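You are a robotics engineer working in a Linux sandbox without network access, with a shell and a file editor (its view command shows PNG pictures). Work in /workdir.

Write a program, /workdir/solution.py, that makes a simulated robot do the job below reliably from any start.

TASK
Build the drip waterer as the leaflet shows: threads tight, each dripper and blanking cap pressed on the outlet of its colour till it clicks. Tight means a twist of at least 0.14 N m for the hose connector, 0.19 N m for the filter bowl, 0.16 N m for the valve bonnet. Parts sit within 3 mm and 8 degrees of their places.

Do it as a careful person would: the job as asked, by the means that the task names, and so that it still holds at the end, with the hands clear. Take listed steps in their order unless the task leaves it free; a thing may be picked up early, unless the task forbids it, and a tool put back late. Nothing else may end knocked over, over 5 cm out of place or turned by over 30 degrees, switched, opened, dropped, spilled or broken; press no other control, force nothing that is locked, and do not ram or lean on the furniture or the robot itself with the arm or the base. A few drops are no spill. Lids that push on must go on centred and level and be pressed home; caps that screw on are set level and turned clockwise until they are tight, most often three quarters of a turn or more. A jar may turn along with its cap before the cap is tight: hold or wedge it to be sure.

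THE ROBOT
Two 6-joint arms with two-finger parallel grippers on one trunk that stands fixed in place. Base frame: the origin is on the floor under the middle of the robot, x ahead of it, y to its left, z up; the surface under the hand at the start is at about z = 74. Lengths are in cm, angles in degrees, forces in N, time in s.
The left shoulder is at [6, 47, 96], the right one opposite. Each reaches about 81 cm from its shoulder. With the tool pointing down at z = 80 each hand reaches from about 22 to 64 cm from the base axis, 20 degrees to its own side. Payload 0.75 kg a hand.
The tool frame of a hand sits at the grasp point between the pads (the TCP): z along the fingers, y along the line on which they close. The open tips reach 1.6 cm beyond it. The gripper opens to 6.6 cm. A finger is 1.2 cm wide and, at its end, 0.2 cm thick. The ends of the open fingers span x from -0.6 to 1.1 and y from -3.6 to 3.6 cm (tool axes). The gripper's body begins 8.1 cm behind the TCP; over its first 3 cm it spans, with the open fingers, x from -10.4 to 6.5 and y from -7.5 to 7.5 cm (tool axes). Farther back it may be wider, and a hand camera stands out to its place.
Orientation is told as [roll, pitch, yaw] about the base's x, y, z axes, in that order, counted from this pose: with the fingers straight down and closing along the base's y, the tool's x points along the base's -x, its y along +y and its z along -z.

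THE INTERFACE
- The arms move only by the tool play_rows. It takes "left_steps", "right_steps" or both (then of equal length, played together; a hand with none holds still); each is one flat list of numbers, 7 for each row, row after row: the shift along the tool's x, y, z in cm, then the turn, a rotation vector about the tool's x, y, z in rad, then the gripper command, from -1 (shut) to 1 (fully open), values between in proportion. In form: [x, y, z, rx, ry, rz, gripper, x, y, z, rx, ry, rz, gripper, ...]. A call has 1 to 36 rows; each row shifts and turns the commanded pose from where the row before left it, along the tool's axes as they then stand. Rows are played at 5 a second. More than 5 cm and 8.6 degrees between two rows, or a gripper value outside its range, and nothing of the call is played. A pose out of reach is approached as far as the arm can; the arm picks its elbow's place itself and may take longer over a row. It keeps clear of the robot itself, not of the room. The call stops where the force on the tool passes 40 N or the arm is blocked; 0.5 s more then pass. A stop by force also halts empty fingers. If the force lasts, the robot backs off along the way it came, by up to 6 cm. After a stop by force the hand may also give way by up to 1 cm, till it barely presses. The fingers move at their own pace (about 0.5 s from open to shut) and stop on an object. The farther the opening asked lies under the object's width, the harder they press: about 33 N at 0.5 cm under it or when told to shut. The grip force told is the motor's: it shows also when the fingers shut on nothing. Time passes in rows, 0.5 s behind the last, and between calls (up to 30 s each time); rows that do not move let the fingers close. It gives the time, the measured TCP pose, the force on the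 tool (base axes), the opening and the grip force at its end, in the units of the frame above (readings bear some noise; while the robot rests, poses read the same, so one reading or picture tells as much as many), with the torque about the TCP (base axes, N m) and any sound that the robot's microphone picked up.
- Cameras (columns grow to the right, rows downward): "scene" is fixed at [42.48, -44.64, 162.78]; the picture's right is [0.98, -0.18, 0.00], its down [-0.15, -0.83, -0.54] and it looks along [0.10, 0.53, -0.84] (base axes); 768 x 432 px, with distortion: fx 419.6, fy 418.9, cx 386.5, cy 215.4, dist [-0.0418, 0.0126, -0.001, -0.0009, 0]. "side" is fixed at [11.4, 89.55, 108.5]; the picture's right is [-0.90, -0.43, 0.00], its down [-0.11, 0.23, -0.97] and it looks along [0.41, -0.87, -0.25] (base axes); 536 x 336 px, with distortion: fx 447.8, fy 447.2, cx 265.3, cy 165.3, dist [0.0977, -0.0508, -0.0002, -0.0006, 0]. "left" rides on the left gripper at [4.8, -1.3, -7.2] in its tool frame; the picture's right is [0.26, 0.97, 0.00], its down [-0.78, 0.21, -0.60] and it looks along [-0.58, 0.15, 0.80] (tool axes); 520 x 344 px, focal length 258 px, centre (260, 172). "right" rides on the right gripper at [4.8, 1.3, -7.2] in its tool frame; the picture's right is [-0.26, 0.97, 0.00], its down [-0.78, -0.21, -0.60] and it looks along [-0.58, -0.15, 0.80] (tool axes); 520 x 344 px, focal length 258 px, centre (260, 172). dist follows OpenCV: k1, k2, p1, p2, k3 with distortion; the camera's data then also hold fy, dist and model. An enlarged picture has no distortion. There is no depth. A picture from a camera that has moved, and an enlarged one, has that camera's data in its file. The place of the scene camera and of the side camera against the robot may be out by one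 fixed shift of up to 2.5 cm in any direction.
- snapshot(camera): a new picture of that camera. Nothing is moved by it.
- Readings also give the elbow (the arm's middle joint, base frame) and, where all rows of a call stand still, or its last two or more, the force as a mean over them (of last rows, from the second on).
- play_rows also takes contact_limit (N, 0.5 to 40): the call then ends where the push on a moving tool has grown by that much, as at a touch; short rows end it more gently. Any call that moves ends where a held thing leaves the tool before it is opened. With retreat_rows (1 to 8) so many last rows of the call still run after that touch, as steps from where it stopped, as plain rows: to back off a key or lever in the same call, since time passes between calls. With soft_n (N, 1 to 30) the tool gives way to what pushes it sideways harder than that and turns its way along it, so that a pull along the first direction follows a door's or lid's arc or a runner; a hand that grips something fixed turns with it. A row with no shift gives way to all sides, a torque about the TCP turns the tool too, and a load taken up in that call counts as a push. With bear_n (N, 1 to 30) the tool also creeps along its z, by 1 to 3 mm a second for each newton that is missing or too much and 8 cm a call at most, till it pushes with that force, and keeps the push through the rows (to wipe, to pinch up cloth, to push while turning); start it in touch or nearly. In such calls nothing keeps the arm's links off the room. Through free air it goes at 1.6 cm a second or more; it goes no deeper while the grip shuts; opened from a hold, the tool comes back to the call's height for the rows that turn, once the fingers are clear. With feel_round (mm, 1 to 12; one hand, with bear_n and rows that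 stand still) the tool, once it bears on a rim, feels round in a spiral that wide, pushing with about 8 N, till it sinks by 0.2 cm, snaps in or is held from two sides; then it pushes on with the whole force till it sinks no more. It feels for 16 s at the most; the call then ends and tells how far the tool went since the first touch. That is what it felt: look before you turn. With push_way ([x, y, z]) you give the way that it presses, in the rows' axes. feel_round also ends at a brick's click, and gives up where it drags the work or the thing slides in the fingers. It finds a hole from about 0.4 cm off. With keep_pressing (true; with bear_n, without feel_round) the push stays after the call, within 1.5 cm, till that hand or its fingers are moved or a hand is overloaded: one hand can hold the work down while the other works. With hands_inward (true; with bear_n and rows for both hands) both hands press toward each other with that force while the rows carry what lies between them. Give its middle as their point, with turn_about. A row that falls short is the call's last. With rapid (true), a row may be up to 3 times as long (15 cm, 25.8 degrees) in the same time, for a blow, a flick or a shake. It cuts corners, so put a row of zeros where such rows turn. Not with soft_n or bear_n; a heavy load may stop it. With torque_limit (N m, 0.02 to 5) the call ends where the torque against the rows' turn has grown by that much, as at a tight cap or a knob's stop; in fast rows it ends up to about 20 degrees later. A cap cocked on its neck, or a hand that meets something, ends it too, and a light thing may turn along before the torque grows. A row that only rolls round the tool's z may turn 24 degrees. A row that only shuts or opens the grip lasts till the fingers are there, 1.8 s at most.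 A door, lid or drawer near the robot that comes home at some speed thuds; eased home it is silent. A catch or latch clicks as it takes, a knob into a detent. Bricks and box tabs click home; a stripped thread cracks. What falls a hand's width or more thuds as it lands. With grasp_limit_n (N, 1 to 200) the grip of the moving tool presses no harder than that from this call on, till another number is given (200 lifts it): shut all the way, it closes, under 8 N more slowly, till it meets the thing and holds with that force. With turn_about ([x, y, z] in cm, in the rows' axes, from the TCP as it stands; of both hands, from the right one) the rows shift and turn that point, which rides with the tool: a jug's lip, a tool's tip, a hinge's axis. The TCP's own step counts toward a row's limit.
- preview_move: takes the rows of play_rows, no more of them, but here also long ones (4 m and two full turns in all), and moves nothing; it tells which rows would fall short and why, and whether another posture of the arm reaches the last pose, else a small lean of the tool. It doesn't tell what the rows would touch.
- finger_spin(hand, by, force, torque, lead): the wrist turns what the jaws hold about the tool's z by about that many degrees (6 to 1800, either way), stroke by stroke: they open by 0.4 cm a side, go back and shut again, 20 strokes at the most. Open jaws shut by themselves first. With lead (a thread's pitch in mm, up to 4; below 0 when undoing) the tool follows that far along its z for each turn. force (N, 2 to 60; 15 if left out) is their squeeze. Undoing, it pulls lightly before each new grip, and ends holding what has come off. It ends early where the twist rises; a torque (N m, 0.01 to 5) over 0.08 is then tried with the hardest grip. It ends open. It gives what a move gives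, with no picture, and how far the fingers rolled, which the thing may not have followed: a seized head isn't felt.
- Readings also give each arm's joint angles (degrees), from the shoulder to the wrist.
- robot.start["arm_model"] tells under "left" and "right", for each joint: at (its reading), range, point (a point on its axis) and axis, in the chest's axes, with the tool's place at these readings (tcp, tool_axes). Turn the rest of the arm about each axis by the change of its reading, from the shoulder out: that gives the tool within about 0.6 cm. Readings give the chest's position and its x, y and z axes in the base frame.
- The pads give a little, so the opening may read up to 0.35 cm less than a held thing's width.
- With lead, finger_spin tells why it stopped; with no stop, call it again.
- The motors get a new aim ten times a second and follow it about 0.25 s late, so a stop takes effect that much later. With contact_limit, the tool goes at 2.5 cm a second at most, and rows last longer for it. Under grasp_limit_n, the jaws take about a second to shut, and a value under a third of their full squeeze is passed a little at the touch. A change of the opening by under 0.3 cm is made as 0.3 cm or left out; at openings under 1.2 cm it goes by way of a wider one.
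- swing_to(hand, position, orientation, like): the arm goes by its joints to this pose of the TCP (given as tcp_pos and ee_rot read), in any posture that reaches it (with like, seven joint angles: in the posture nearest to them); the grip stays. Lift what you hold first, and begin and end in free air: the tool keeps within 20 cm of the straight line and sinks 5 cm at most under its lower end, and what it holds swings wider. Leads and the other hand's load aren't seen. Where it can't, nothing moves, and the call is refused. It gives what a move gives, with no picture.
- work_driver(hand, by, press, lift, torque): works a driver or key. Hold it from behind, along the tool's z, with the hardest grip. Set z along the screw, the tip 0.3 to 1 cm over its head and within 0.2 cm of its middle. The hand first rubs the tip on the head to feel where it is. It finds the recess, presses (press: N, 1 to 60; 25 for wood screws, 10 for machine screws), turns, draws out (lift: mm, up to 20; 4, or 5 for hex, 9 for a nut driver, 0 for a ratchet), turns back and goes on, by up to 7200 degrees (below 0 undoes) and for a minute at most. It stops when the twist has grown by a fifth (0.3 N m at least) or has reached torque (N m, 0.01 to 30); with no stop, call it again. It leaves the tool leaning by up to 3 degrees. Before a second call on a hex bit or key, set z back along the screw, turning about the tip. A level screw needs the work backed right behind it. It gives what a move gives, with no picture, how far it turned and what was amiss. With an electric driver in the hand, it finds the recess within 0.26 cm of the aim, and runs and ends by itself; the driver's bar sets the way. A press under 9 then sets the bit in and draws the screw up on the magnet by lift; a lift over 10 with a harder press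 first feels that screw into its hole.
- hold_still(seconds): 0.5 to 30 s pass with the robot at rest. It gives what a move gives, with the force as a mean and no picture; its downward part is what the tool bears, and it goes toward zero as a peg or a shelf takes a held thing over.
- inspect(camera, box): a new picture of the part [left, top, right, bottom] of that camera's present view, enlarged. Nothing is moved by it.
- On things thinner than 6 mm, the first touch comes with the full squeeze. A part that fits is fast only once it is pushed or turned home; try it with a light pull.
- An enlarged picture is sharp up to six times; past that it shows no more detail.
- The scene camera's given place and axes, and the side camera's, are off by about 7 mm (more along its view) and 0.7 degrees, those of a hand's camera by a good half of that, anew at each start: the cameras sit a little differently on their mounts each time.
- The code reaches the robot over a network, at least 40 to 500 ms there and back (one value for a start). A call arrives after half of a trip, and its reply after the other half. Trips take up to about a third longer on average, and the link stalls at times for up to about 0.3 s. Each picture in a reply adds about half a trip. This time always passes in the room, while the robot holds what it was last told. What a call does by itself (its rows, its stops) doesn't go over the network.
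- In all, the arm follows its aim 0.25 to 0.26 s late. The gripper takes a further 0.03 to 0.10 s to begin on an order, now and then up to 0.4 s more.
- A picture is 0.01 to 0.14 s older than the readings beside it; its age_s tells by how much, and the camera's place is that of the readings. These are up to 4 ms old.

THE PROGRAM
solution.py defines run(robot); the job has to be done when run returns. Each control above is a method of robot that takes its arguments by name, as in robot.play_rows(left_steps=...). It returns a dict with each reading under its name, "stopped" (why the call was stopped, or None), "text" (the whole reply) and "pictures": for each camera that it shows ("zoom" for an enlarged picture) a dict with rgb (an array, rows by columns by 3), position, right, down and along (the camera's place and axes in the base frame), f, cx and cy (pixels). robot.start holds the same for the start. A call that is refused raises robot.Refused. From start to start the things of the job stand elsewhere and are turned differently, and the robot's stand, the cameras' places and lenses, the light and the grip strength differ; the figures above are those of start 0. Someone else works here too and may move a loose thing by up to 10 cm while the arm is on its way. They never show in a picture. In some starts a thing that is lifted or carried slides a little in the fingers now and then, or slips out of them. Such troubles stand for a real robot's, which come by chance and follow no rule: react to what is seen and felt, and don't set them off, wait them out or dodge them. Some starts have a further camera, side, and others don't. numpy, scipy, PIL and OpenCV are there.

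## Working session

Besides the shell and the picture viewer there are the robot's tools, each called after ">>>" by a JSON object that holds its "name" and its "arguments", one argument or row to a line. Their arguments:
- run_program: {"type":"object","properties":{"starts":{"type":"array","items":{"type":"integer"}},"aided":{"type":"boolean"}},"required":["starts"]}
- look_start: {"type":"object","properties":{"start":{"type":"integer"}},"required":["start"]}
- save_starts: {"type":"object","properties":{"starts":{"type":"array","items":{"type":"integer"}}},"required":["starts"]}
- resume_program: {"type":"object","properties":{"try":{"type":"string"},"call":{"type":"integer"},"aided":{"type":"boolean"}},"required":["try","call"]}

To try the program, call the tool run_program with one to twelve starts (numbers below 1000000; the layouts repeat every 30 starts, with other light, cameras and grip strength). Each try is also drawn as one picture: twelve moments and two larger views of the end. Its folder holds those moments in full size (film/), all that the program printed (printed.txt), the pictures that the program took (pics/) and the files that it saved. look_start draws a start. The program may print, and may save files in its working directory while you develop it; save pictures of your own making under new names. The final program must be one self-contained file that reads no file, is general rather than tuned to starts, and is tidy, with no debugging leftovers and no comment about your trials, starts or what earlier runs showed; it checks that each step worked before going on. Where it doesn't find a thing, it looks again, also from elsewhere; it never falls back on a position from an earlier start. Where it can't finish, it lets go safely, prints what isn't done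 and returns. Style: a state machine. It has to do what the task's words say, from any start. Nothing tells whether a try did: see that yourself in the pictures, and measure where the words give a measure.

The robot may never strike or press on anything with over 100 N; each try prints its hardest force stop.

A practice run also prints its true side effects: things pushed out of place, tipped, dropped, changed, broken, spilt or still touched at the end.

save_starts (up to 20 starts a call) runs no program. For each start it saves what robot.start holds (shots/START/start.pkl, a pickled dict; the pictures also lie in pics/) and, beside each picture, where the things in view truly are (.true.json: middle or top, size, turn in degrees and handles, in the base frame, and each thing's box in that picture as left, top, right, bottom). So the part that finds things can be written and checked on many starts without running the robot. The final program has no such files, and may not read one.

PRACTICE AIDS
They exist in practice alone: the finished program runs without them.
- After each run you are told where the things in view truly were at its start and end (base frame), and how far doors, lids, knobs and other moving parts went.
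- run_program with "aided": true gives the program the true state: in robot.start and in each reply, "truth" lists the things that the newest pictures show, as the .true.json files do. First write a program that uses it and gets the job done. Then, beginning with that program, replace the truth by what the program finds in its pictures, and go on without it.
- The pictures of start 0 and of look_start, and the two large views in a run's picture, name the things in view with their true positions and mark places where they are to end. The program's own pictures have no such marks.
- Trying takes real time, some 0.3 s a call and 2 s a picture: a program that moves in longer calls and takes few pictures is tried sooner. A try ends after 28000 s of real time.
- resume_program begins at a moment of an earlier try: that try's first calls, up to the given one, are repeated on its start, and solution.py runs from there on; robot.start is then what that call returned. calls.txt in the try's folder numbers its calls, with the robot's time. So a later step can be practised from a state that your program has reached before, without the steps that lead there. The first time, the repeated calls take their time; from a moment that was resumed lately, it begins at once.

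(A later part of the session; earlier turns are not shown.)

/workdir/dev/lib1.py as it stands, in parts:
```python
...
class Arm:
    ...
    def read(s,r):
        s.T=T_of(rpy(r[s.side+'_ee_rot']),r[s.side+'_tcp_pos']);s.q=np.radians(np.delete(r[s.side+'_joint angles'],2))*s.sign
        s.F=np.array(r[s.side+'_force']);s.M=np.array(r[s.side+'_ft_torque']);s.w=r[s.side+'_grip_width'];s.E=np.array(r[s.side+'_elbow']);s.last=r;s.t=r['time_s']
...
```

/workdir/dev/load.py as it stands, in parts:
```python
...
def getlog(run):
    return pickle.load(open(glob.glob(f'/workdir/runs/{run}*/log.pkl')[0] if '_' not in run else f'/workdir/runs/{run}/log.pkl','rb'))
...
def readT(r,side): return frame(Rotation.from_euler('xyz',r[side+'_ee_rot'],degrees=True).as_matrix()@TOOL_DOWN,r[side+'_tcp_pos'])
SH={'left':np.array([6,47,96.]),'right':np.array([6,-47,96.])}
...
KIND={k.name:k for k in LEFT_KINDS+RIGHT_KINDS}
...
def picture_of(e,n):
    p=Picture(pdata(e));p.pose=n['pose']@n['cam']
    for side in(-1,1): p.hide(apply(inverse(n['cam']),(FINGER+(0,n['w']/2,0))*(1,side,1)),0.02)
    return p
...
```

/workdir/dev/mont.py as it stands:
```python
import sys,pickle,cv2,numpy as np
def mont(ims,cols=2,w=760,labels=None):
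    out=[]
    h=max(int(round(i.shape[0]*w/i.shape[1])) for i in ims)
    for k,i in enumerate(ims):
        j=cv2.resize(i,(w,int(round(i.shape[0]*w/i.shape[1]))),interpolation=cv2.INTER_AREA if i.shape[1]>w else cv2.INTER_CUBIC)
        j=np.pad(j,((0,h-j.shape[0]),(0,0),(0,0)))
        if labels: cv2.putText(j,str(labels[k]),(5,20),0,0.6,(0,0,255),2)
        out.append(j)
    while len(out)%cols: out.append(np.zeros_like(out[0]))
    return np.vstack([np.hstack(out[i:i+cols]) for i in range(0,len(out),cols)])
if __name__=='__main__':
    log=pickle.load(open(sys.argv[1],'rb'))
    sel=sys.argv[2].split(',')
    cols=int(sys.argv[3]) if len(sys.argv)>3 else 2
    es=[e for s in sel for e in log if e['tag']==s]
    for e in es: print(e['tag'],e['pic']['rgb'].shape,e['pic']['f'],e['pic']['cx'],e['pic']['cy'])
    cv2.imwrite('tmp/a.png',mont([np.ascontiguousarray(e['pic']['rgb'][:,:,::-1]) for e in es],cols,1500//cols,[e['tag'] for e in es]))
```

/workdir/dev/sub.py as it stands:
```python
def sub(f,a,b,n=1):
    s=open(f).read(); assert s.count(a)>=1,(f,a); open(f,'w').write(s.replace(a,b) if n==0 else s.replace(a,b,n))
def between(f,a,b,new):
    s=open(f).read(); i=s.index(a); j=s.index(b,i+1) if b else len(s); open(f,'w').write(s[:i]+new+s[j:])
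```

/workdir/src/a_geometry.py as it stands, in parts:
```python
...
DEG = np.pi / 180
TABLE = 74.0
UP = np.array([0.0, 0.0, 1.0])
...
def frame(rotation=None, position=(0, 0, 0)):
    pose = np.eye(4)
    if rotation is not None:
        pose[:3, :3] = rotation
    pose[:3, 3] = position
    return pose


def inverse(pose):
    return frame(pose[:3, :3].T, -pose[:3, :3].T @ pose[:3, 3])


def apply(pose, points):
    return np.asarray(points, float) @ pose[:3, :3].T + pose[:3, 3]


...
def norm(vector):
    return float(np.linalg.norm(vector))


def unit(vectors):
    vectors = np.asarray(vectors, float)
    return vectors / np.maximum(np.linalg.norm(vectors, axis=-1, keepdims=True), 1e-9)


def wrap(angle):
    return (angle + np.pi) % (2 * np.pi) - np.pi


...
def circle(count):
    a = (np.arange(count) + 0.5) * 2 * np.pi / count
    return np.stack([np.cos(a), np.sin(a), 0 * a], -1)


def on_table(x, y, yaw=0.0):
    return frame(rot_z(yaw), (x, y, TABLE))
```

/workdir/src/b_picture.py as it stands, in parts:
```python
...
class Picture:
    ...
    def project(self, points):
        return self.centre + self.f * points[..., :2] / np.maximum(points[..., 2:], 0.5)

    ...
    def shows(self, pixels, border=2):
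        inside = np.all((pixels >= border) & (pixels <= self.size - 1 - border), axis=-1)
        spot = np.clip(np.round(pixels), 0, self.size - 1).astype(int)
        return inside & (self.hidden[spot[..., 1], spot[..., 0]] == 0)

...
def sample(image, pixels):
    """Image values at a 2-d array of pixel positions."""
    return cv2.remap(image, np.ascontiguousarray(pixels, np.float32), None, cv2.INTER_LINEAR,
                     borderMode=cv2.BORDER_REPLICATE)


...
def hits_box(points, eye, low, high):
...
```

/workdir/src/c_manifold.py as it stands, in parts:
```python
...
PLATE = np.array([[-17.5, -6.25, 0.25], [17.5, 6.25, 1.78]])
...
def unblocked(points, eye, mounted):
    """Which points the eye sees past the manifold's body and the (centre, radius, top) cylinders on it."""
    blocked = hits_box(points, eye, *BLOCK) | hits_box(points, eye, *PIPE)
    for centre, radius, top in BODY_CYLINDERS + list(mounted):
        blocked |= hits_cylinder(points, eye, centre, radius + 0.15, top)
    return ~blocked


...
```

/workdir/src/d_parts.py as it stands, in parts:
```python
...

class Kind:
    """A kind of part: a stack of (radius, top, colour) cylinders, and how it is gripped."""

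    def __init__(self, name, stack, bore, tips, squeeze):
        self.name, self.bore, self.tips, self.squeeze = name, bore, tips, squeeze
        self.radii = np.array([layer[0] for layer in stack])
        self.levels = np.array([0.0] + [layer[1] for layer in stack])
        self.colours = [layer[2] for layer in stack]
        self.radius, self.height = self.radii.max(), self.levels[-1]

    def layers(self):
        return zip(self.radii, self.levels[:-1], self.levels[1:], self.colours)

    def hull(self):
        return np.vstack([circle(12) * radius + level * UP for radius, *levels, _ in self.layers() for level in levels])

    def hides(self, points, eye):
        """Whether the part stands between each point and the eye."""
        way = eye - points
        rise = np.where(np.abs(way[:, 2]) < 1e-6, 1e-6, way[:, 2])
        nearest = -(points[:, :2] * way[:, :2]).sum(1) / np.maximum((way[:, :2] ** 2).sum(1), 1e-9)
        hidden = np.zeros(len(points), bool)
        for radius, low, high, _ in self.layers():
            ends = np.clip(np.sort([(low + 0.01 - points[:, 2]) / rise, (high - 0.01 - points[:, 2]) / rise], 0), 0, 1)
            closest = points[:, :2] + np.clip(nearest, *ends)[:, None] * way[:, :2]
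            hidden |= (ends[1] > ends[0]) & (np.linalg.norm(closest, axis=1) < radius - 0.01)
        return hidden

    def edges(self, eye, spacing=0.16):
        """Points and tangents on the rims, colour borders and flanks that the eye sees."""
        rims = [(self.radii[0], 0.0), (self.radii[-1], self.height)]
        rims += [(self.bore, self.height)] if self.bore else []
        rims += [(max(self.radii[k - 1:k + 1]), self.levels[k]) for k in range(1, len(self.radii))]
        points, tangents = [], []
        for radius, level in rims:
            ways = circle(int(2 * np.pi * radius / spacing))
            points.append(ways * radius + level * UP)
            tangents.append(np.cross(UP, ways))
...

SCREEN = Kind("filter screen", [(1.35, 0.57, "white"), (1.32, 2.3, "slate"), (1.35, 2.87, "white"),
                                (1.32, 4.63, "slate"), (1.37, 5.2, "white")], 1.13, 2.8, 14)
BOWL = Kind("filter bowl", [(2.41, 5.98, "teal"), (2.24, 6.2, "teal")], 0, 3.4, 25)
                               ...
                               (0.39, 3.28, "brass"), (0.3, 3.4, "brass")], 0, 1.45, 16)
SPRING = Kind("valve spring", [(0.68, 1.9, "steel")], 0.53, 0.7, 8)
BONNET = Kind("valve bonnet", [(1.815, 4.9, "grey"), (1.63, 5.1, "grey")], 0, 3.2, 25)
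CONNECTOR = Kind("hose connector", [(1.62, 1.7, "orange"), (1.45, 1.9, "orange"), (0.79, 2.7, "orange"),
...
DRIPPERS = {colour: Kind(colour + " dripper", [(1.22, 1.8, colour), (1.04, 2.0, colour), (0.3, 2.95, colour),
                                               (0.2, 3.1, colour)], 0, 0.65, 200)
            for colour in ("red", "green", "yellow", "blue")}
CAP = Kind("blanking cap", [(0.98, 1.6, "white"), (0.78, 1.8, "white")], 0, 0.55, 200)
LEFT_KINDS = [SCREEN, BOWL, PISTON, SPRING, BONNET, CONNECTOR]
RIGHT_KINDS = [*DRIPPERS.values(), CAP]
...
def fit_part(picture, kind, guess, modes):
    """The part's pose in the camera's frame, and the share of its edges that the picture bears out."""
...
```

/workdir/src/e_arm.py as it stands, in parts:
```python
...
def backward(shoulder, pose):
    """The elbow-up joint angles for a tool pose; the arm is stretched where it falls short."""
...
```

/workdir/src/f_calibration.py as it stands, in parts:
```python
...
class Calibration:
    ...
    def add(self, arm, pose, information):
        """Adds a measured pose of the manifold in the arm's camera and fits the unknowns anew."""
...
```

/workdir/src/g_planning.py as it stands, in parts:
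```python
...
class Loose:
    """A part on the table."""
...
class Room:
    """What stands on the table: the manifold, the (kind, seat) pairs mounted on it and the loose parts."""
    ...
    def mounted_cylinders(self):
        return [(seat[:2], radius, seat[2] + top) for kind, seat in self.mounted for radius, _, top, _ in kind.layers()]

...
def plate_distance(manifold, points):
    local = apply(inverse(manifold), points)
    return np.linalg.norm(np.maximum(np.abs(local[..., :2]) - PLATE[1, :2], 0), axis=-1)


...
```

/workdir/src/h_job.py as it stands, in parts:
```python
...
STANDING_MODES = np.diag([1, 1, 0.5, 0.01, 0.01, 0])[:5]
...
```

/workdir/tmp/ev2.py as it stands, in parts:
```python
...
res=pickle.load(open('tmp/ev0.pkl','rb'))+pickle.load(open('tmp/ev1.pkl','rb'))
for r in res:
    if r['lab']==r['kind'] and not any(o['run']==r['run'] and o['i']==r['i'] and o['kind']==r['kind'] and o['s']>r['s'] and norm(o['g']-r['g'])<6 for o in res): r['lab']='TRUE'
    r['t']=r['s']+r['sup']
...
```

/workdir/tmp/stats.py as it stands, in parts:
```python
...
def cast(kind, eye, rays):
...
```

View /workdir/tmp/a.png

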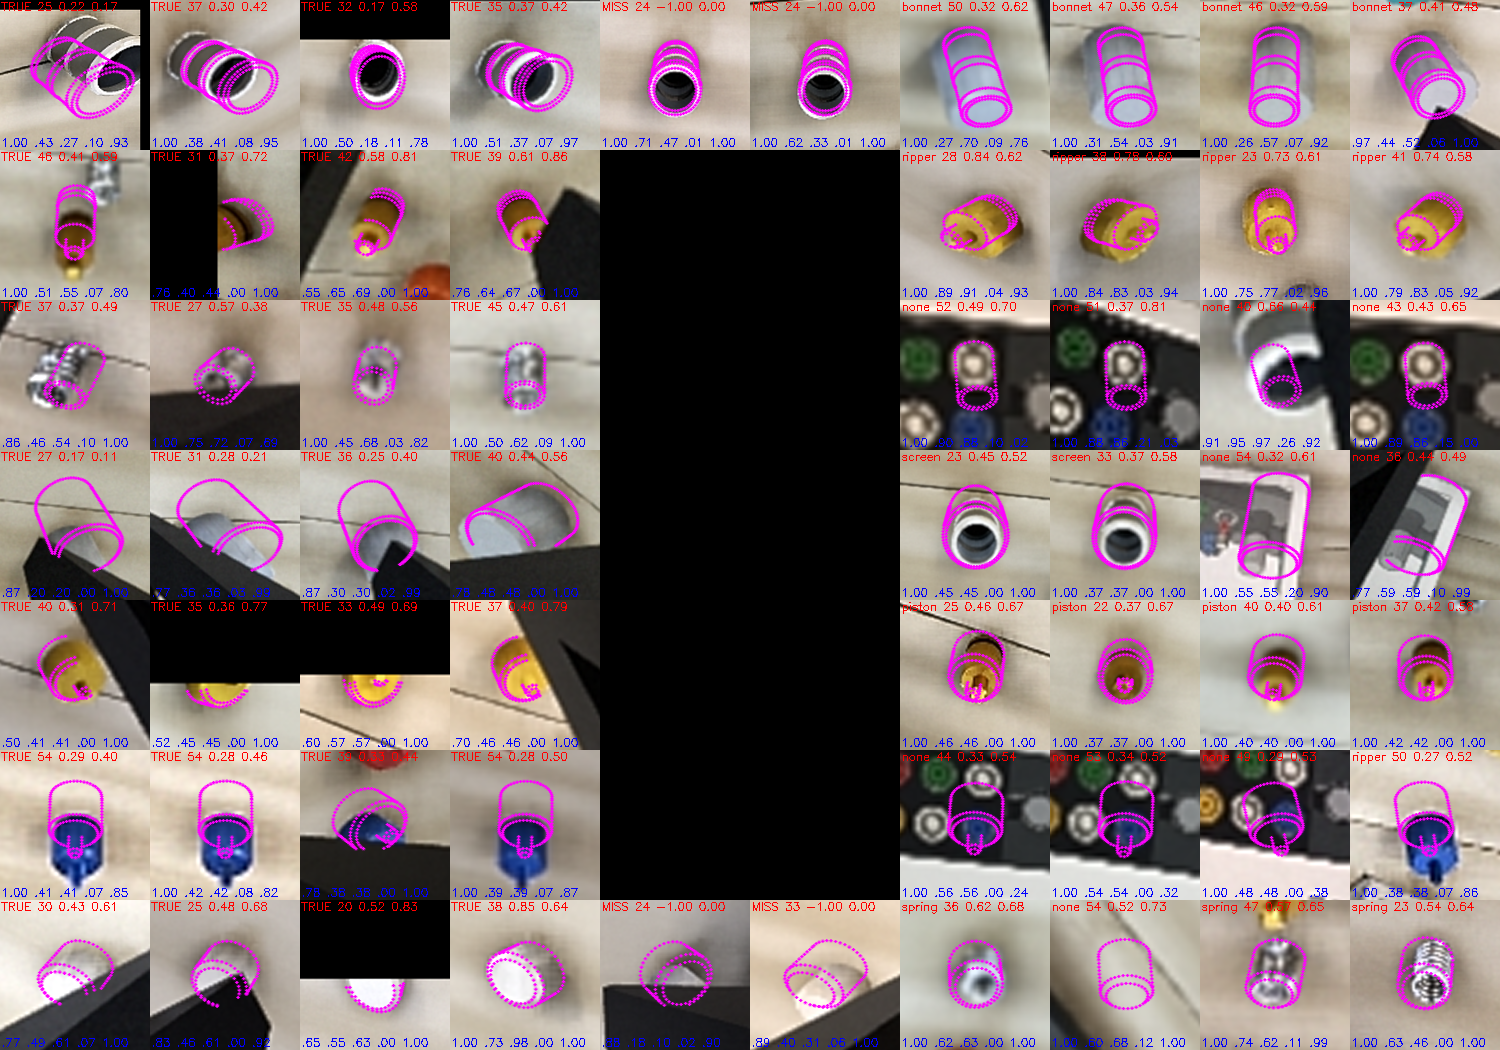

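```bash
cd /workdir && cat dev/sub.py && cat > src/b_shades.py <<'E'


# ---------------------------------------------------------------- colours
# Colours are judged against that of the table's wood, which takes out the light and the camera's cast.

WOOD = np.array([195, 187, 174], np.float32)
HUES = {"red": (26, 8), "orange": (42, 9), "brass": (66, 13), "yellow": (76, 9), "green": (160, 22),
        "teal": (215, 14), "blue": (253, 13)}


def ramp(values, zero, one):
    return np.clip((values - zero) / (one - zero), 0, 1).astype(np.float32)


class Shades:
    """Tells for an array of colours how much each is like a named colour, from 0 to 1."""

    def __init__(self, colours, wood=WOOD):
        r, g, b = np.moveaxis(colours / wood, -1, 0)
        total, self.light = r + g + b + 0.05, np.maximum(np.maximum(r, g), b)
        red, self.yellow = (r - g) / total, ((r + g) / 2 - b) / total
        self.hue, self.saturation = np.arctan2(self.yellow, red), np.hypot(red, self.yellow)
        self.plain = ramp(self.saturation, 0.17, 0.12)

    def roughly(self, colour, tolerance=2.0):
        """Likeness that holds in any light and shadow."""
        if colour not in HUES:
            return self.plain * ramp(self.light, 0.2, 0.4)
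        off = np.abs(wrap(self.hue - HUES[colour][0] * DEG)) / (HUES[colour][1] * DEG * tolerance)
        return ramp(off, 1.6, 0.7) * ramp(self.saturation, 0.09, 0.16) * ramp(self.light, 0.1, 0.25)

    def on_wood(self, scale):
        """Maps of likeness for a picture of the table with so many pixels to the cm."""
        light, yellow, plain = self.light, self.yellow, self.plain
        mean, square = (cv2.GaussianBlur(light ** power, (0, 0), 0.15 * scale) for power in (1, 2))
        speckle = np.sqrt(np.maximum(square - mean ** 2, 0))
        return {**{colour: self.roughly(colour, 1.0) for colour in HUES},
                "white": plain * ramp(light, 1.02, 1.17) * ramp(yellow, 0.01, -0.01),
                "ivory": plain * ramp(light, 0.6, 0.9) * ramp(yellow, 0.03, 0.005),
                "pale": plain * ramp(light, 0.35, 0.6) * ramp(yellow, 0.012, -0.015) * ramp(speckle, 0.3, 0.18),
                "grey": plain * ramp(light, 0.35, 0.5) * ramp(yellow, -0.012, -0.035),
                "slate": plain * ramp(light, 0.15, 0.3) * ramp(light, 1.0, 0.78),
                "steel": plain * ramp(speckle, 0.05, 0.12) * ramp(yellow, 0.025, -0.005),
                "black": ramp(light, 0.85, 0.55),
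                "wood": ramp(self.saturation, 0.13, 0.09) * ramp(yellow, -0.035, -0.02)
                * ramp(light, 0.25, 0.4) * ramp(light, 1.3, 1.2)}
E
cat > src/g_search.py <<'E'


# ---------------------------------------------------------------- finding parts on the table

TABLE_AREA = np.array([[27.0, -55.0], [84.0, 68.0]])
SIGHT_RANGE, SURE_SCORE = 48.0, 1.25


class TableView:
    """What a picture shows on the table."""

    def __init__(self, picture, room):
        self.picture, self.room, self.eye = picture, room, picture.pose[:3, 3]
        self.scale = 0.8 * picture.f / (self.eye[2] - TABLE)
        self.maps = Shades(picture.colour, self.wood_colours()).on_wood(self.scale)

    def wood_colours(self):
        """The colour of the bare table about each pixel."""
        picture = self.picture
        rays = picture.rays(np.stack(np.meshgrid(*map(np.arange, picture.size)), -1)[::4, ::4]) @ picture.pose[:3, :3].T
        floor = self.eye + rays * (TABLE - self.eye[2]) / np.minimum(rays[..., 2:], -0.05)
        colours = picture.colour[::4, ::4]
        bare = (np.all((floor[..., :2] > TABLE_AREA[0]) & (floor[..., :2] < TABLE_AREA[1] - (12, 0)), axis=-1)
                & (picture.hidden[::4, ::4] == 0) & (plate_distance(self.room.manifold, floor) > 1) & (colours.max(-1) > 70))
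        typical = np.median(colours[bare], axis=0) if bare.sum() > 20 else WOOD
        shades = Shades(colours, typical)
        share = (bare & (shades.saturation < 0.07) & (shades.light > 0.45)).astype(np.float32)[..., None]
        sums = cv2.GaussianBlur(np.dstack([colours * share, share]), (0, 0), 0.6 * self.scale)
        return cv2.resize((sums[..., :3] + 0.003 * typical) / (sums[..., 3:] + 0.003), picture.size)

    def pixels(self, points):
        return self.picture.project(apply(inverse(self.picture.pose), points))

    def past_manifold(self, points):
        local, eye = (apply(inverse(self.room.manifold), a) for a in (points.reshape(-1, 3), self.eye))
        free = unblocked(local, eye, self.room.mounted_cylinders()) & ~hits_box(local, eye, *PLATE)
        return free.reshape(points.shape[:-1])

    def match(self, kind, feet):
        """For a part standing on each of these places: the share of it in view, and how well the colours fit."""
        sight = unit(self.eye - feet - kind.height / 2 * UP)
        toward = unit(sight * (1, 1, 0))
        axes = np.stack([toward, np.cross(UP, toward), np.broadcast_to(UP, toward.shape)], 1)
        points = feet[:, None] + np.vstack([kind.skin, kind.halo]) @ axes
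        pixels, count = self.pixels(points), len(kind.skin)
        seen = self.picture.shows(pixels) & (self.past_manifold(points) if len(feet) < 20 else True)
        areas = np.stack([np.linalg.norm(sight[:, :2], axis=1), sight[:, 2]], 1) @ kind.skin_areas.T
        weights, likeness = areas * seen[:, :count], np.zeros(areas.shape)
        for colour in set(kind.skin_colours):
            own = kind.skin_colours == colour
            likeness[:, own] = sample(self.maps[colour], pixels[:, :count][:, own])

        def mean(values, by):
            return (values * by).sum(1) / np.maximum(by.sum(1), 1e-6)

        fill = (mean(likeness, weights) + mean(likeness, weights * (kind.skin_colours == kind.key))) / 2
        spill, wood = (mean(sample(self.maps[colour], pixels[:, count:]), seen[:, count:]) for colour in (kind.key, "wood"))
        return weights.sum(1) / areas.sum(1), fill - spill - 0.8 * np.maximum(0.8 - wood, 0)

    def candidates(self, kind):
        """The places where the colours speak most for a part of this kind."""
        feet = np.stack(np.meshgrid(*[np.arange(*span, 0.3) for span in TABLE_AREA.T], [TABLE]), -1).reshape(-1, 3)
        feet = feet[np.linalg.norm(feet - self.eye, axis=1) < SIGHT_RANGE + 5]
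        soft = cv2.GaussianBlur(self.maps[kind.key] * (self.picture.hidden == 0), (0, 0), 0.5 * kind.radius * self.scale)
        middles = self.pixels(feet + 0.6 * kind.height * UP).clip(-9, 1000)
        feet = feet[np.all((middles > -9) & (middles < self.picture.size + 9), axis=1)
                    & (soft[tuple(np.clip(middles, 0, self.picture.size - 1).astype(int).T[::-1])] > 0.15)]
        feet = feet[(plate_distance(self.room.manifold, feet) > kind.radius - 0.5) & self.past_manifold(feet + 0.8 * kind.height * UP)]
        if not len(feet):
            return
        shares, scores = np.hstack([self.match(kind, some) for some in np.array_split(feet, 1 + len(feet) // 3000)])
        scores = np.where(shares > 0.4, scores - 0.1 * (1 - shares), 0)
        for _ in range(5):
            foot = feet[scores.argmax()]
            if scores.max() < 0.4:
                return
            scores[np.linalg.norm(feet - foot, axis=1) < 1.8 * kind.radius] = 0
            yield foot

    def in_plain_view(self, part):
        """Whether the picture is bound to show the part, if it is there."""
        outline = self.outline(part)
        return (norm(part.middle - self.eye) < 0.8 * SIGHT_RANGE and self.match(part.kind, part.pose[None, :3, 3])[0][0] > 0.97
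                and not any(cv2.intersectConvexConvex(outline, self.outline(other))[0] > 0.1 * cv2.contourArea(outline)
                            for other in self.room.loose if norm(other.middle - part.middle) > 1.5))

    def outline(self, part):
        return cv2.convexHull(self.pixels(apply(part.pose, part.kind.hull())).astype(np.float32))

    def parts(self):
        """The parts whose colours and edges the picture bears out; of two that explain the same, the better."""
        picture, found = self.picture, []
        for kind in LEFT_KINDS + RIGHT_KINDS:
            for foot in self.candidates(kind):
                pose, support = fit_part(picture, kind, inverse(picture.pose) @ frame(None, foot),
                                         STANDING_MODES * (0.2, 0.2, 0.1, 1, 1, 1))
                foot = (picture.pose @ pose)[:3, 3]
                (share,), (fit,) = self.match(kind, foot[None])
                if fit + support > SURE_SCORE - kind.allowance:
                    part = Loose(kind, on_table(*foot[:2]), fit + support + kind.allowance)
                    found.append((part, self.outline(part), share > 0.7 and norm(foot - self.eye) < SIGHT_RANGE))

        def outdone(part, outline):
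            for other, shape, _ in found:
                common = cv2.intersectConvexConvex(outline, shape)[0]
                if other is not part and common > 0.55 * cv2.contourArea(outline) and (
                        other.score > part.score or common < 0.4 * cv2.contourArea(shape)):
                    return True
            return False

        return [part for part, outline, clear in found if clear and not outdone(part, outline)]


def outlet_kinds(rings):
    """The kind of part for each outlet, by the colours seen on the rings."""
    kinds = {**DRIPPERS, "white": CAP}
    likeness = [{colour: Shades(np.reshape(ring, (-1, 3))).roughly(colour).sum() / max(len(ring), 1) for colour in kinds}
                for ring in rings]
    best = max(itertools.permutations([*kinds, "white"]),
               key=lambda colours: sum(ring[colour] for ring, colour in zip(likeness, colours)))
    return [kinds[colour] for colour in best]
E
python3 - <<'E'
exec(open('dev/sub.py').read())
f='src/d_parts.py'
between(f,'class Kind:','    def layers(self)','''class Kind:
    """A kind of part: a stack of (radius, top, colour) cylinders, and how it is gripped.

    Its key colour tells it best from the table; the allowance is for edges that show poorly."""

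    def __init__(self, name, stack, bore, tips, squeeze, key=None, allowance=0.0):
        self.name, self.bore, self.tips, self.squeeze, self.allowance = name, bore, tips, squeeze, allowance
        self.radii = np.array([layer[0] for layer in stack])
        self.levels = np.array([0.0] + [layer[1] for layer in stack])
        self.colours = [layer[2] for layer in stack]
        self.radius, self.height, self.key = self.radii.max(), self.levels[-1], key or self.colours[-1]
        self.skin, self.skin_colours, self.skin_areas = map(np.array, zip(*self.patches()))
        shoulder = self.levels[1:][self.radii > 0.7 * self.radius].max()
        self.halo = np.array([(self.radius + 0.35) * way + (way[0] < 0) * shoulder * UP for way in circle(12)
                              if way[0] > -0.9 or shoulder > self.height - 0.3]
                             + [(0, side * (self.radius + 0.35), share * shoulder) for side in (-1, 1) for share in (0.3, 0.7)])

    def patches(self):
        """Patches of the side toward +x and of the top: place, colour, and area as seen from +x and from above."""
        for k, (radius, low, high, colour) in enumerate(self.layers()):
            count, inner = max(1, round((high - low) / 0.6)), self.radii[k + 1:].max(initial=self.bore)
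            for row, share in itertools.product(range(count), (-0.7, -0.25, 0.25, 0.7)):
                place = radius * np.sqrt(1 - share ** 2), radius * share, low + (row + 0.5) * (high - low) / count
                yield place, colour, (radius * (high - low) / count / 2, 0)
            for share, way in itertools.product((0.35, 0.7) if radius > inner + 0.1 else (), circle(8)):
                yield (inner + share * (radius - inner)) * way + high * UP, colour, (0, (radius ** 2 - inner ** 2) * 0.375 * share)
        for way in circle(4) if self.bore else ():
            yield 0.5 * self.bore * way + self.height * UP, "black", (0, np.pi * self.bore ** 2 / 4)

''')
sub(f,'''SCREEN = Kind("filter screen", [(1.35, 0.57, "white"), (1.32, 2.3, "slate"), (1.35, 2.87, "white"),
                                (1.32, 4.63, "slate"), (1.37, 5.2, "white")], 1.13, 2.8, 14)''','''SCREEN = Kind("filter screen", [(1.35, 0.57, "ivory"), (1.32, 2.3, "slate"), (1.35, 2.87, "ivory"),
                                (1.32, 4.63, "slate"), (1.37, 5.2, "ivory")], 1.13, 2.8, 14, "slate", 0.1)''')
sub(f,'0.53, 0.7, 8)','0.53, 0.7, 8, allowance=0.2)')
sub(f,'[(0.98, 1.6, "white"), (0.78','[(0.98, 1.6, "pale"), (0.78')
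E
cat > tmp/ev1.py <<'E'
exec(open('/workdir/dev/load.py').read())
SURE_SCORE=float(sys.argv[3]) if len(sys.argv)>3 else 1.0
res=[];t0=time.time();np_=0
files=sorted(glob.glob('/workdir/data/%s*.pkl'%sys.argv[2]))[int(sys.argv[1])::2]
for f in files:
    D=pickle.load(open(f,'rb'));last=None
    for i,d in enumerate(D):
        tag=d['e']['tag'].split(' ')[0]
        if tag not in('survey','approach') or d['n']['w']<6.3 or (d['n']['pose'][2,3]<85): continue
        p=picture_of(d['e'],d['n']);room=Room(d['n']['M'],[(KIND[k],s) for k,s in d['n']['mounted']]);V=TableView(p,room)
        np_+=1
        tr=[t for t in d['parts'] if t['foot']<74.5];hit=set()
        room.loose=[Loose(KIND[t['name']],on_table(*t['c'][:2]),1) for t in tr]
        for q in sorted(V.parts(),key=lambda q:-q.score):
            g=q.pose[:3,3];k=q.kind
            near=min(tr,key=lambda t:norm(t['c'][:2]-g[:2]),default=None)
            lab='none' if near is None or norm(near['c'][:2]-g[:2])>KIND[near['name']].radius+k.radius+1 else near['name']
            same=[t for t in tr if t['name']==k.name and norm(t['c'][:2]-g[:2])<2.2 and id(t) not in hit]
            if same: lab='TRUE';hit.add(id(same[0]))
            F=np.ravel(V.match(k,g[None]))
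            res.append(dict(run=d['run'],i=i,kind=k.name,g=g,s=F[1],F=F,t=q.score,sup=q.score-F[1]-k.allowance,lab=lab,dist=norm(g-p.pose[:3,3]),off=g[:2]-same[0]['c'][:2] if same else None))
        for t,q in zip(tr,room.loose):
            if id(t) not in hit and V.in_plain_view(q):
                g=q.pose[:3,3];F=np.ravel(V.match(q.kind,g[None]))
                res.append(dict(run=d['run'],i=i,kind=t['name'],g=g,s=F[1],t=0,F=F,sup=0,lab='MISS',dist=norm(g-p.pose[:3,3])))
pickle.dump(res,open(f'/workdir/tmp/ev{sys.argv[1]}.pkl','wb'));print(np_,(time.time()-t0)/np_)
E
python3 - <<'E'
s=open('tmp/ev2.py').read();a=s.index("for r in res:\n    if r['lab']==r['kind']");b=s.index('show=[]')
open('tmp/ev2.py','w').write(s[:a]+s[b:])
E
export OMP_NUM_THREADS=1 OPENBLAS_NUM_THREADS=1; python3 tmp/ev1.py 0 '02[45]' & python3 tmp/ev1.py 1 '02[45]'; wait; rm -f tmp/a.png;python3 tmp/ev2.py 'filter screen' 'valve spring' 'valve bonnet' 'blanking cap' 'valve piston' 'yellow dripper' 'blue dripper'
```

```text
def sub(f,a,b,n=1):
    s=open(f).read(); assert s.count(a)>=1,(f,a); open(f,'w').write(s.replace(a,b) if n==0 else s.replace(a,b,n))
def between(f,a,b,new):
    s=open(f).read(); i=s.index(a); j=s.index(b,i+1) if b else len(s); open(f,'w').write(s[:i]+new+s[j:])
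170 1.0172838715945973
173 1.0011354057775068
filter screen   T 35 miss 8 [1.03 1.07 1.08 1.27] | none 40 [1.16 1.21 1.22] | other 37 [1.2  1.24]
filter bowl     T 51 miss 0 [1.65 1.7  1.72 1.78] | none 0  | other 0 
valve piston    T 64 miss 15 [1.56 1.66 1.67 1.75] | none 0  | other 0 
valve spring    T 87 miss 7 [1.26 1.38 1.47 1.62] | none 30 [1.14 1.19 1.2 ] | other 9 [1.1  1.15]
valve bonnet    T 88 miss 1 [1.2  1.29 1.37 1.68] | none 0  | other 0 
hose connector  T 92 miss 0 [1.57 1.7  1.73 1.78] | none 0  | other 0 
red dripper     T 62 miss 0 [1.61 1.63 1.65 1.74] | none 0  | other 0 
green dripper   T 51 miss 0 [1.43 1.53 1.56 1.63] | none 0  | other 0 
yellow dripper  T 58 miss 1 [1.59 1.7  1.72 1.78] | none 0  | other 0 
blue dripper    T 60 miss 0 [1.52 1.68 1.69 1.79] | none 0  | other 0 
blanking cap    T 195 miss 6 [1.49 1.56 1.6  1.74] | none 23 [1.12 1.21 1.21] | other 3 [1.04 1.04]
```

View /workdir/tmp/a.png

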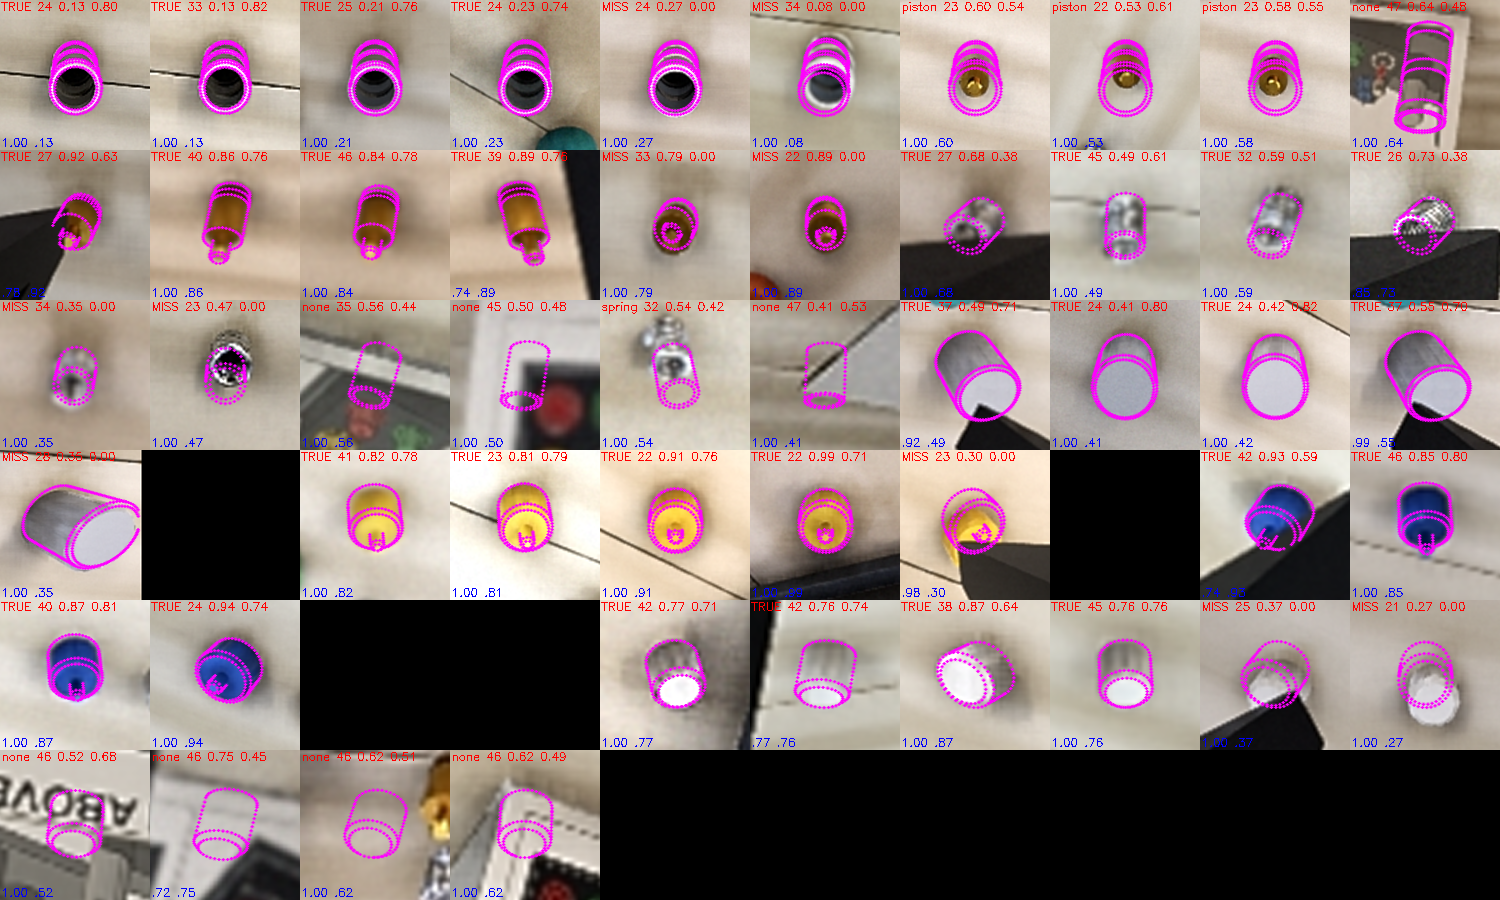

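```bash
cd /workdir && python3 - <<'E'
exec(open('dev/sub.py').read())
f='src/d_parts.py'
sub(f,'14, "slate", 0.1)','14, "hollow")')
sub(f,'self.height * UP, "black", (0','self.height * UP, "black" if self.key in HUES else "hollow", (0')
sub(f,'[(1.815, 4.9, "grey")','[(1.815, 4.9, "pale")')
sub('src/b_shades.py','''                "black": ramp(light, 0.85, 0.55),''','''                "black": ramp(light, 0.85, 0.55),
                "hollow": ramp(light, 0.8, 0.55) * ramp(yellow, 0.04, 0.0),''')
sub('src/b_shades.py','ramp(yellow, -0.012, -0.035),','ramp(yellow, -0.008, -0.028),')
sub('src/g_search.py','''                if other is not part and common > 0.55 * cv2.contourArea(outline) and (
                        other.score > part.score or common < 0.4 * cv2.contourArea(shape)):''','''                lead = other.score - part.score + 0.25 * (common < 0.4 * cv2.contourArea(shape))
                if common > 0.55 * cv2.contourArea(outline) and lead > 0:''')
E
export OMP_NUM_THREADS=1 OPENBLAS_NUM_THREADS=1; python3 tmp/ev1.py 0 '02[2345]' 1.15 & python3 tmp/ev1.py 1 '02[2345]' 1.15; wait; rm -f tmp/a.png;python3 tmp/ev2.py 'filter screen' 'valve spring' 'valve bonnet' 'blanking cap' 'valve piston'
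```

```text
259 1.3677316006546316
376 1.3218634553412174
filter screen   T 52 miss 0 [1.16 1.27 1.5  1.63] | none 1 [1.18 1.18 1.18] | other 1 [1.19 1.19]
filter bowl     T 56 miss 0 [1.65 1.7  1.72 1.78] | none 0  | other 0 
valve piston    T 88 miss 0 [1.56 1.66 1.69 1.75] | none 0  | other 0 
valve spring    T 103 miss 0 [1.16 1.31 1.45 1.59] | none 3 [1.2 1.2 1.2] | other 1 [1.15 1.15]
valve bonnet    T 95 miss 0 [1.46 1.6  1.68 1.84] | none 0  | other 1 [1.2 1.2]
hose connector  T 97 miss 0 [1.57 1.69 1.72 1.78] | none 0  | other 0 
red dripper     T 292 miss 0 [1.46 1.52 1.54 1.78] | none 0  | other 0 
green dripper   T 208 miss 0 [1.4  1.48 1.5  1.6 ] | none 0  | other 0 
yellow dripper  T 147 miss 1 [1.5  1.64 1.7  1.78] | none 0  | other 0 
blue dripper    T 145 miss 0 [1.52 1.57 1.59 1.72] | none 0  | other 0 
blanking cap    T 655 miss 1 [1.21 1.43 1.58 1.72] | none 16 [1.25 1.38 1.39] | other 0 
```

View /workdir/tmp/a.png

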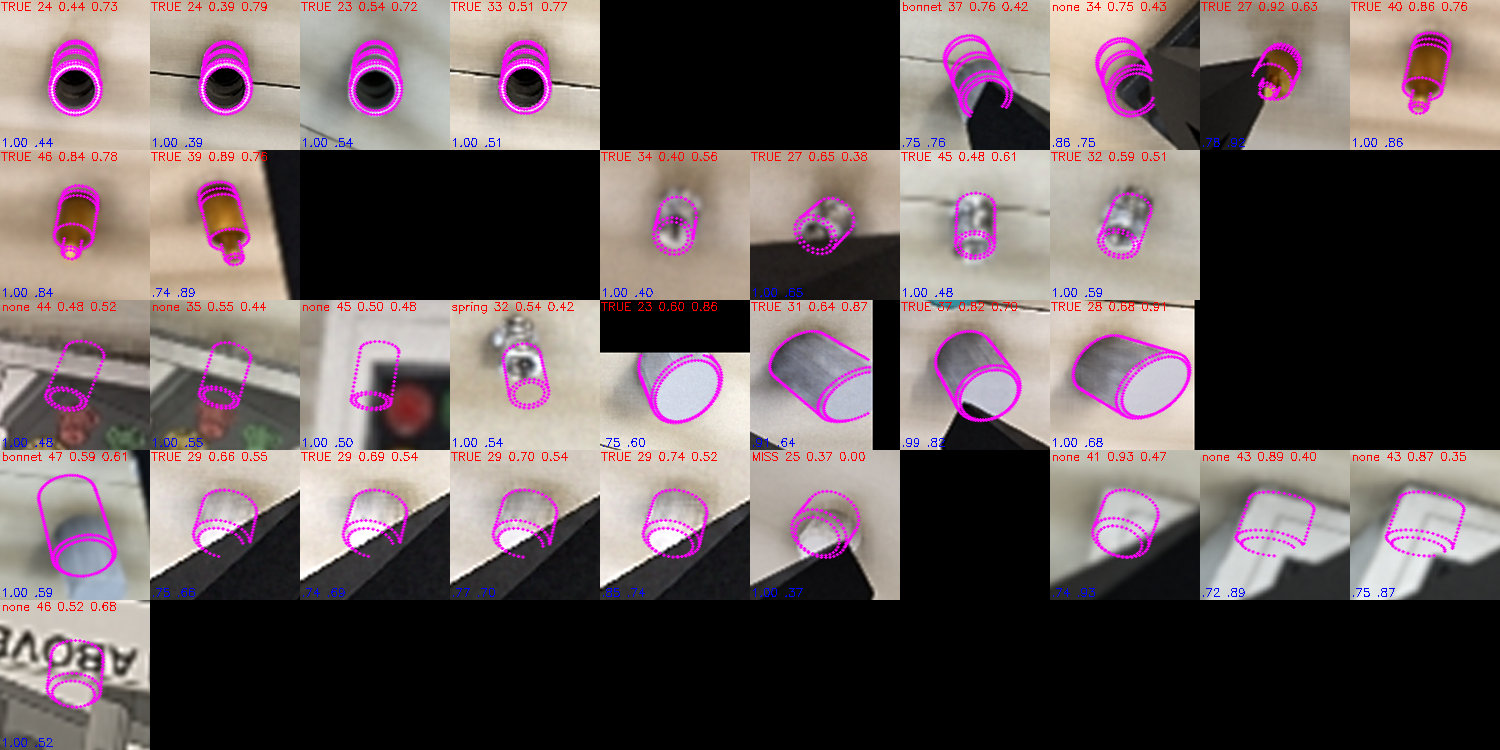

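```bash
cd /workdir && grep -n '!!' runs/025_start24/trace.txt; grep -h 'check >' runs/02[45]*/trace.txt | awk '{print $0}' | grep -c None;  grep -h 'check >' runs/02[45]*/trace.txt | wc -l; python3 - <<'E'
exec(open('dev/load.py').read())
log=getlog('025_start24')
for e in log:
    if e['kind']=='play_rows' and 'out of reach' in e['r']['text']:
        print(e['n'],[l for l in e['r']['text'].split('\n') if 'reach' in l],e['r']['right_joint angles'],backward(SH['right'],readT(e['r'],'right'))/DEG,e['r']['stopped'],len(e['kw']['right_steps'])//7)
import re
S={}
for f in glob.glob('runs/02[45]*/trace.txt'):
    k=None
    for l in open(f):
        m=re.search(r'choose > approach (.*) -> seat',l)
        if m:k=m.group(1)
        m=re.search(r'check > choose seen (None|\[.*?\]).* s(\d\.\d+)',l)
        if m: S.setdefault(k.split()[-1],[]).append((np.array(m.group(1)[1:-1].split(),float) if m.group(1)!='None' else np.full(3,np.nan),float(m.group(2))))
for k,v in S.items():
    A=np.array([a for a,_ in v]);print(k,len(v),'none',np.isnan(A[:,0]).sum(),'xy',np.nanpercentile(np.hypot(A[:,0],A[:,1]),[50,90,100]),'z',np.nanpercentile(A[:,2],[0,10,50,90,100]),'s',np.percentile([s for _,s in v],[0,10,50]))
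E
```

```text
98:1486 881 !! take blanking cap Obstructed out of reach
103:1528 906 !! take blanking cap Obstructed out of reach
0
184
881 ['right hand out of reach, approached as far as the arm can: row 1 (row 1: joint 2 at its end (1 is at the shoulder); short by 0.5 cm and 0.0 degrees)'] [34.1, 70.3, 0.0, 36.6, -6.9, 36.0, 0.4] [34.13 70.26 36.62 -6.92 35.99  0.5 ] None 1
906 ['right hand out of reach, approached as far as the arm can: row 1 (row 1: joint 2 at its end (1 is at the shoulder); short by 0.4 cm and 0.0 degrees)'] [34.2, 70.4, 0.0, 36.2, -7.3, 36.7, 0.9] [34.18 70.41 36.26 -7.29 36.71  0.91] None 1
screen 18 none 0 xy [0.06 0.11 0.13] z [-0.2  -0.16 -0.06  0.07  0.11] s [0.6  0.61 0.65]
bowl 18 none 0 xy [0.06 0.09 0.11] z [-0.05 -0.03  0.02  0.09  0.11] s [0.75 0.77 0.81]
piston 18 none 0 xy [0.06 0.1  0.18] z [-0.2  -0.15  0.04  0.11  0.16] s [0.54 0.6  0.66]
spring 17 none 0 xy [0.07 0.12 0.18] z [-0.11 -0.11  0.    0.13  0.15] s [0.67 0.72 0.79]
bonnet 16 none 0 xy [0.04 0.1  0.1 ] z [-0.02  0.01  0.09  0.19  0.22] s [0.74 0.8  0.82]
connector 16 none 0 xy [0.08 0.51 0.64] z [0.09 0.11 0.15 0.21 0.22] s [0.71 0.73 0.76]
dripper 58 none 0 xy [0.09 0.16 0.52] z [-0.19 -0.17 -0.13 -0.09 -0.04] s [0.46 0.72 0.78]
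cap 23 none 0 xy [0.08 0.13 0.14] z [-0.19 -0.18 -0.09 -0.05  0.04] s [0.76 0.78 0.84]
```

```bash
cd /workdir && python3 - <<'E'
exec(open('dev/load.py').read())
s=pickle.load(open('shots/0/start.pkl','rb'));print(s['arm_model']['right']['range'],s['arm_model']['left']['range'])
E
sed -n 94,99p runs/025_start24/trace.txt | cut -c1-220; grep -n 'play_rows' runs/025_start24/calls.txt | sed -n 1,2p | cut -c1-200
```

```text
[[-175.0, 175.0], [-104.0, 70.0], [0.0, 0.0], [2.0, 178.0], [-175.0, 175.0], [-105.0, 126.0], [-175.0, 175.0]] [[-175.0, 175.0], [-104.0, 70.0], [0.0, 0.0], [2.0, 178.0], [-175.0, 175.0], [-105.0, 126.0], [-175.0, 175.0]]
1457 863 press > check  set4:0.02 F10/7*
1458 865 check > choose seen [-0.08  0.03 -0.09] m96/106 s0.91
1458 865 choose > approach blanking cap -> seat tilt 38 az 0 at [66.12 -8.9 ]
1471 873 approach > take  s0.86
1486 881 !! take blanking cap Obstructed out of reach
1490 883 after_bump > relocate  set4:0.03
1:1 2.1 s play_rows
2:2 4.0 s play_rows
```

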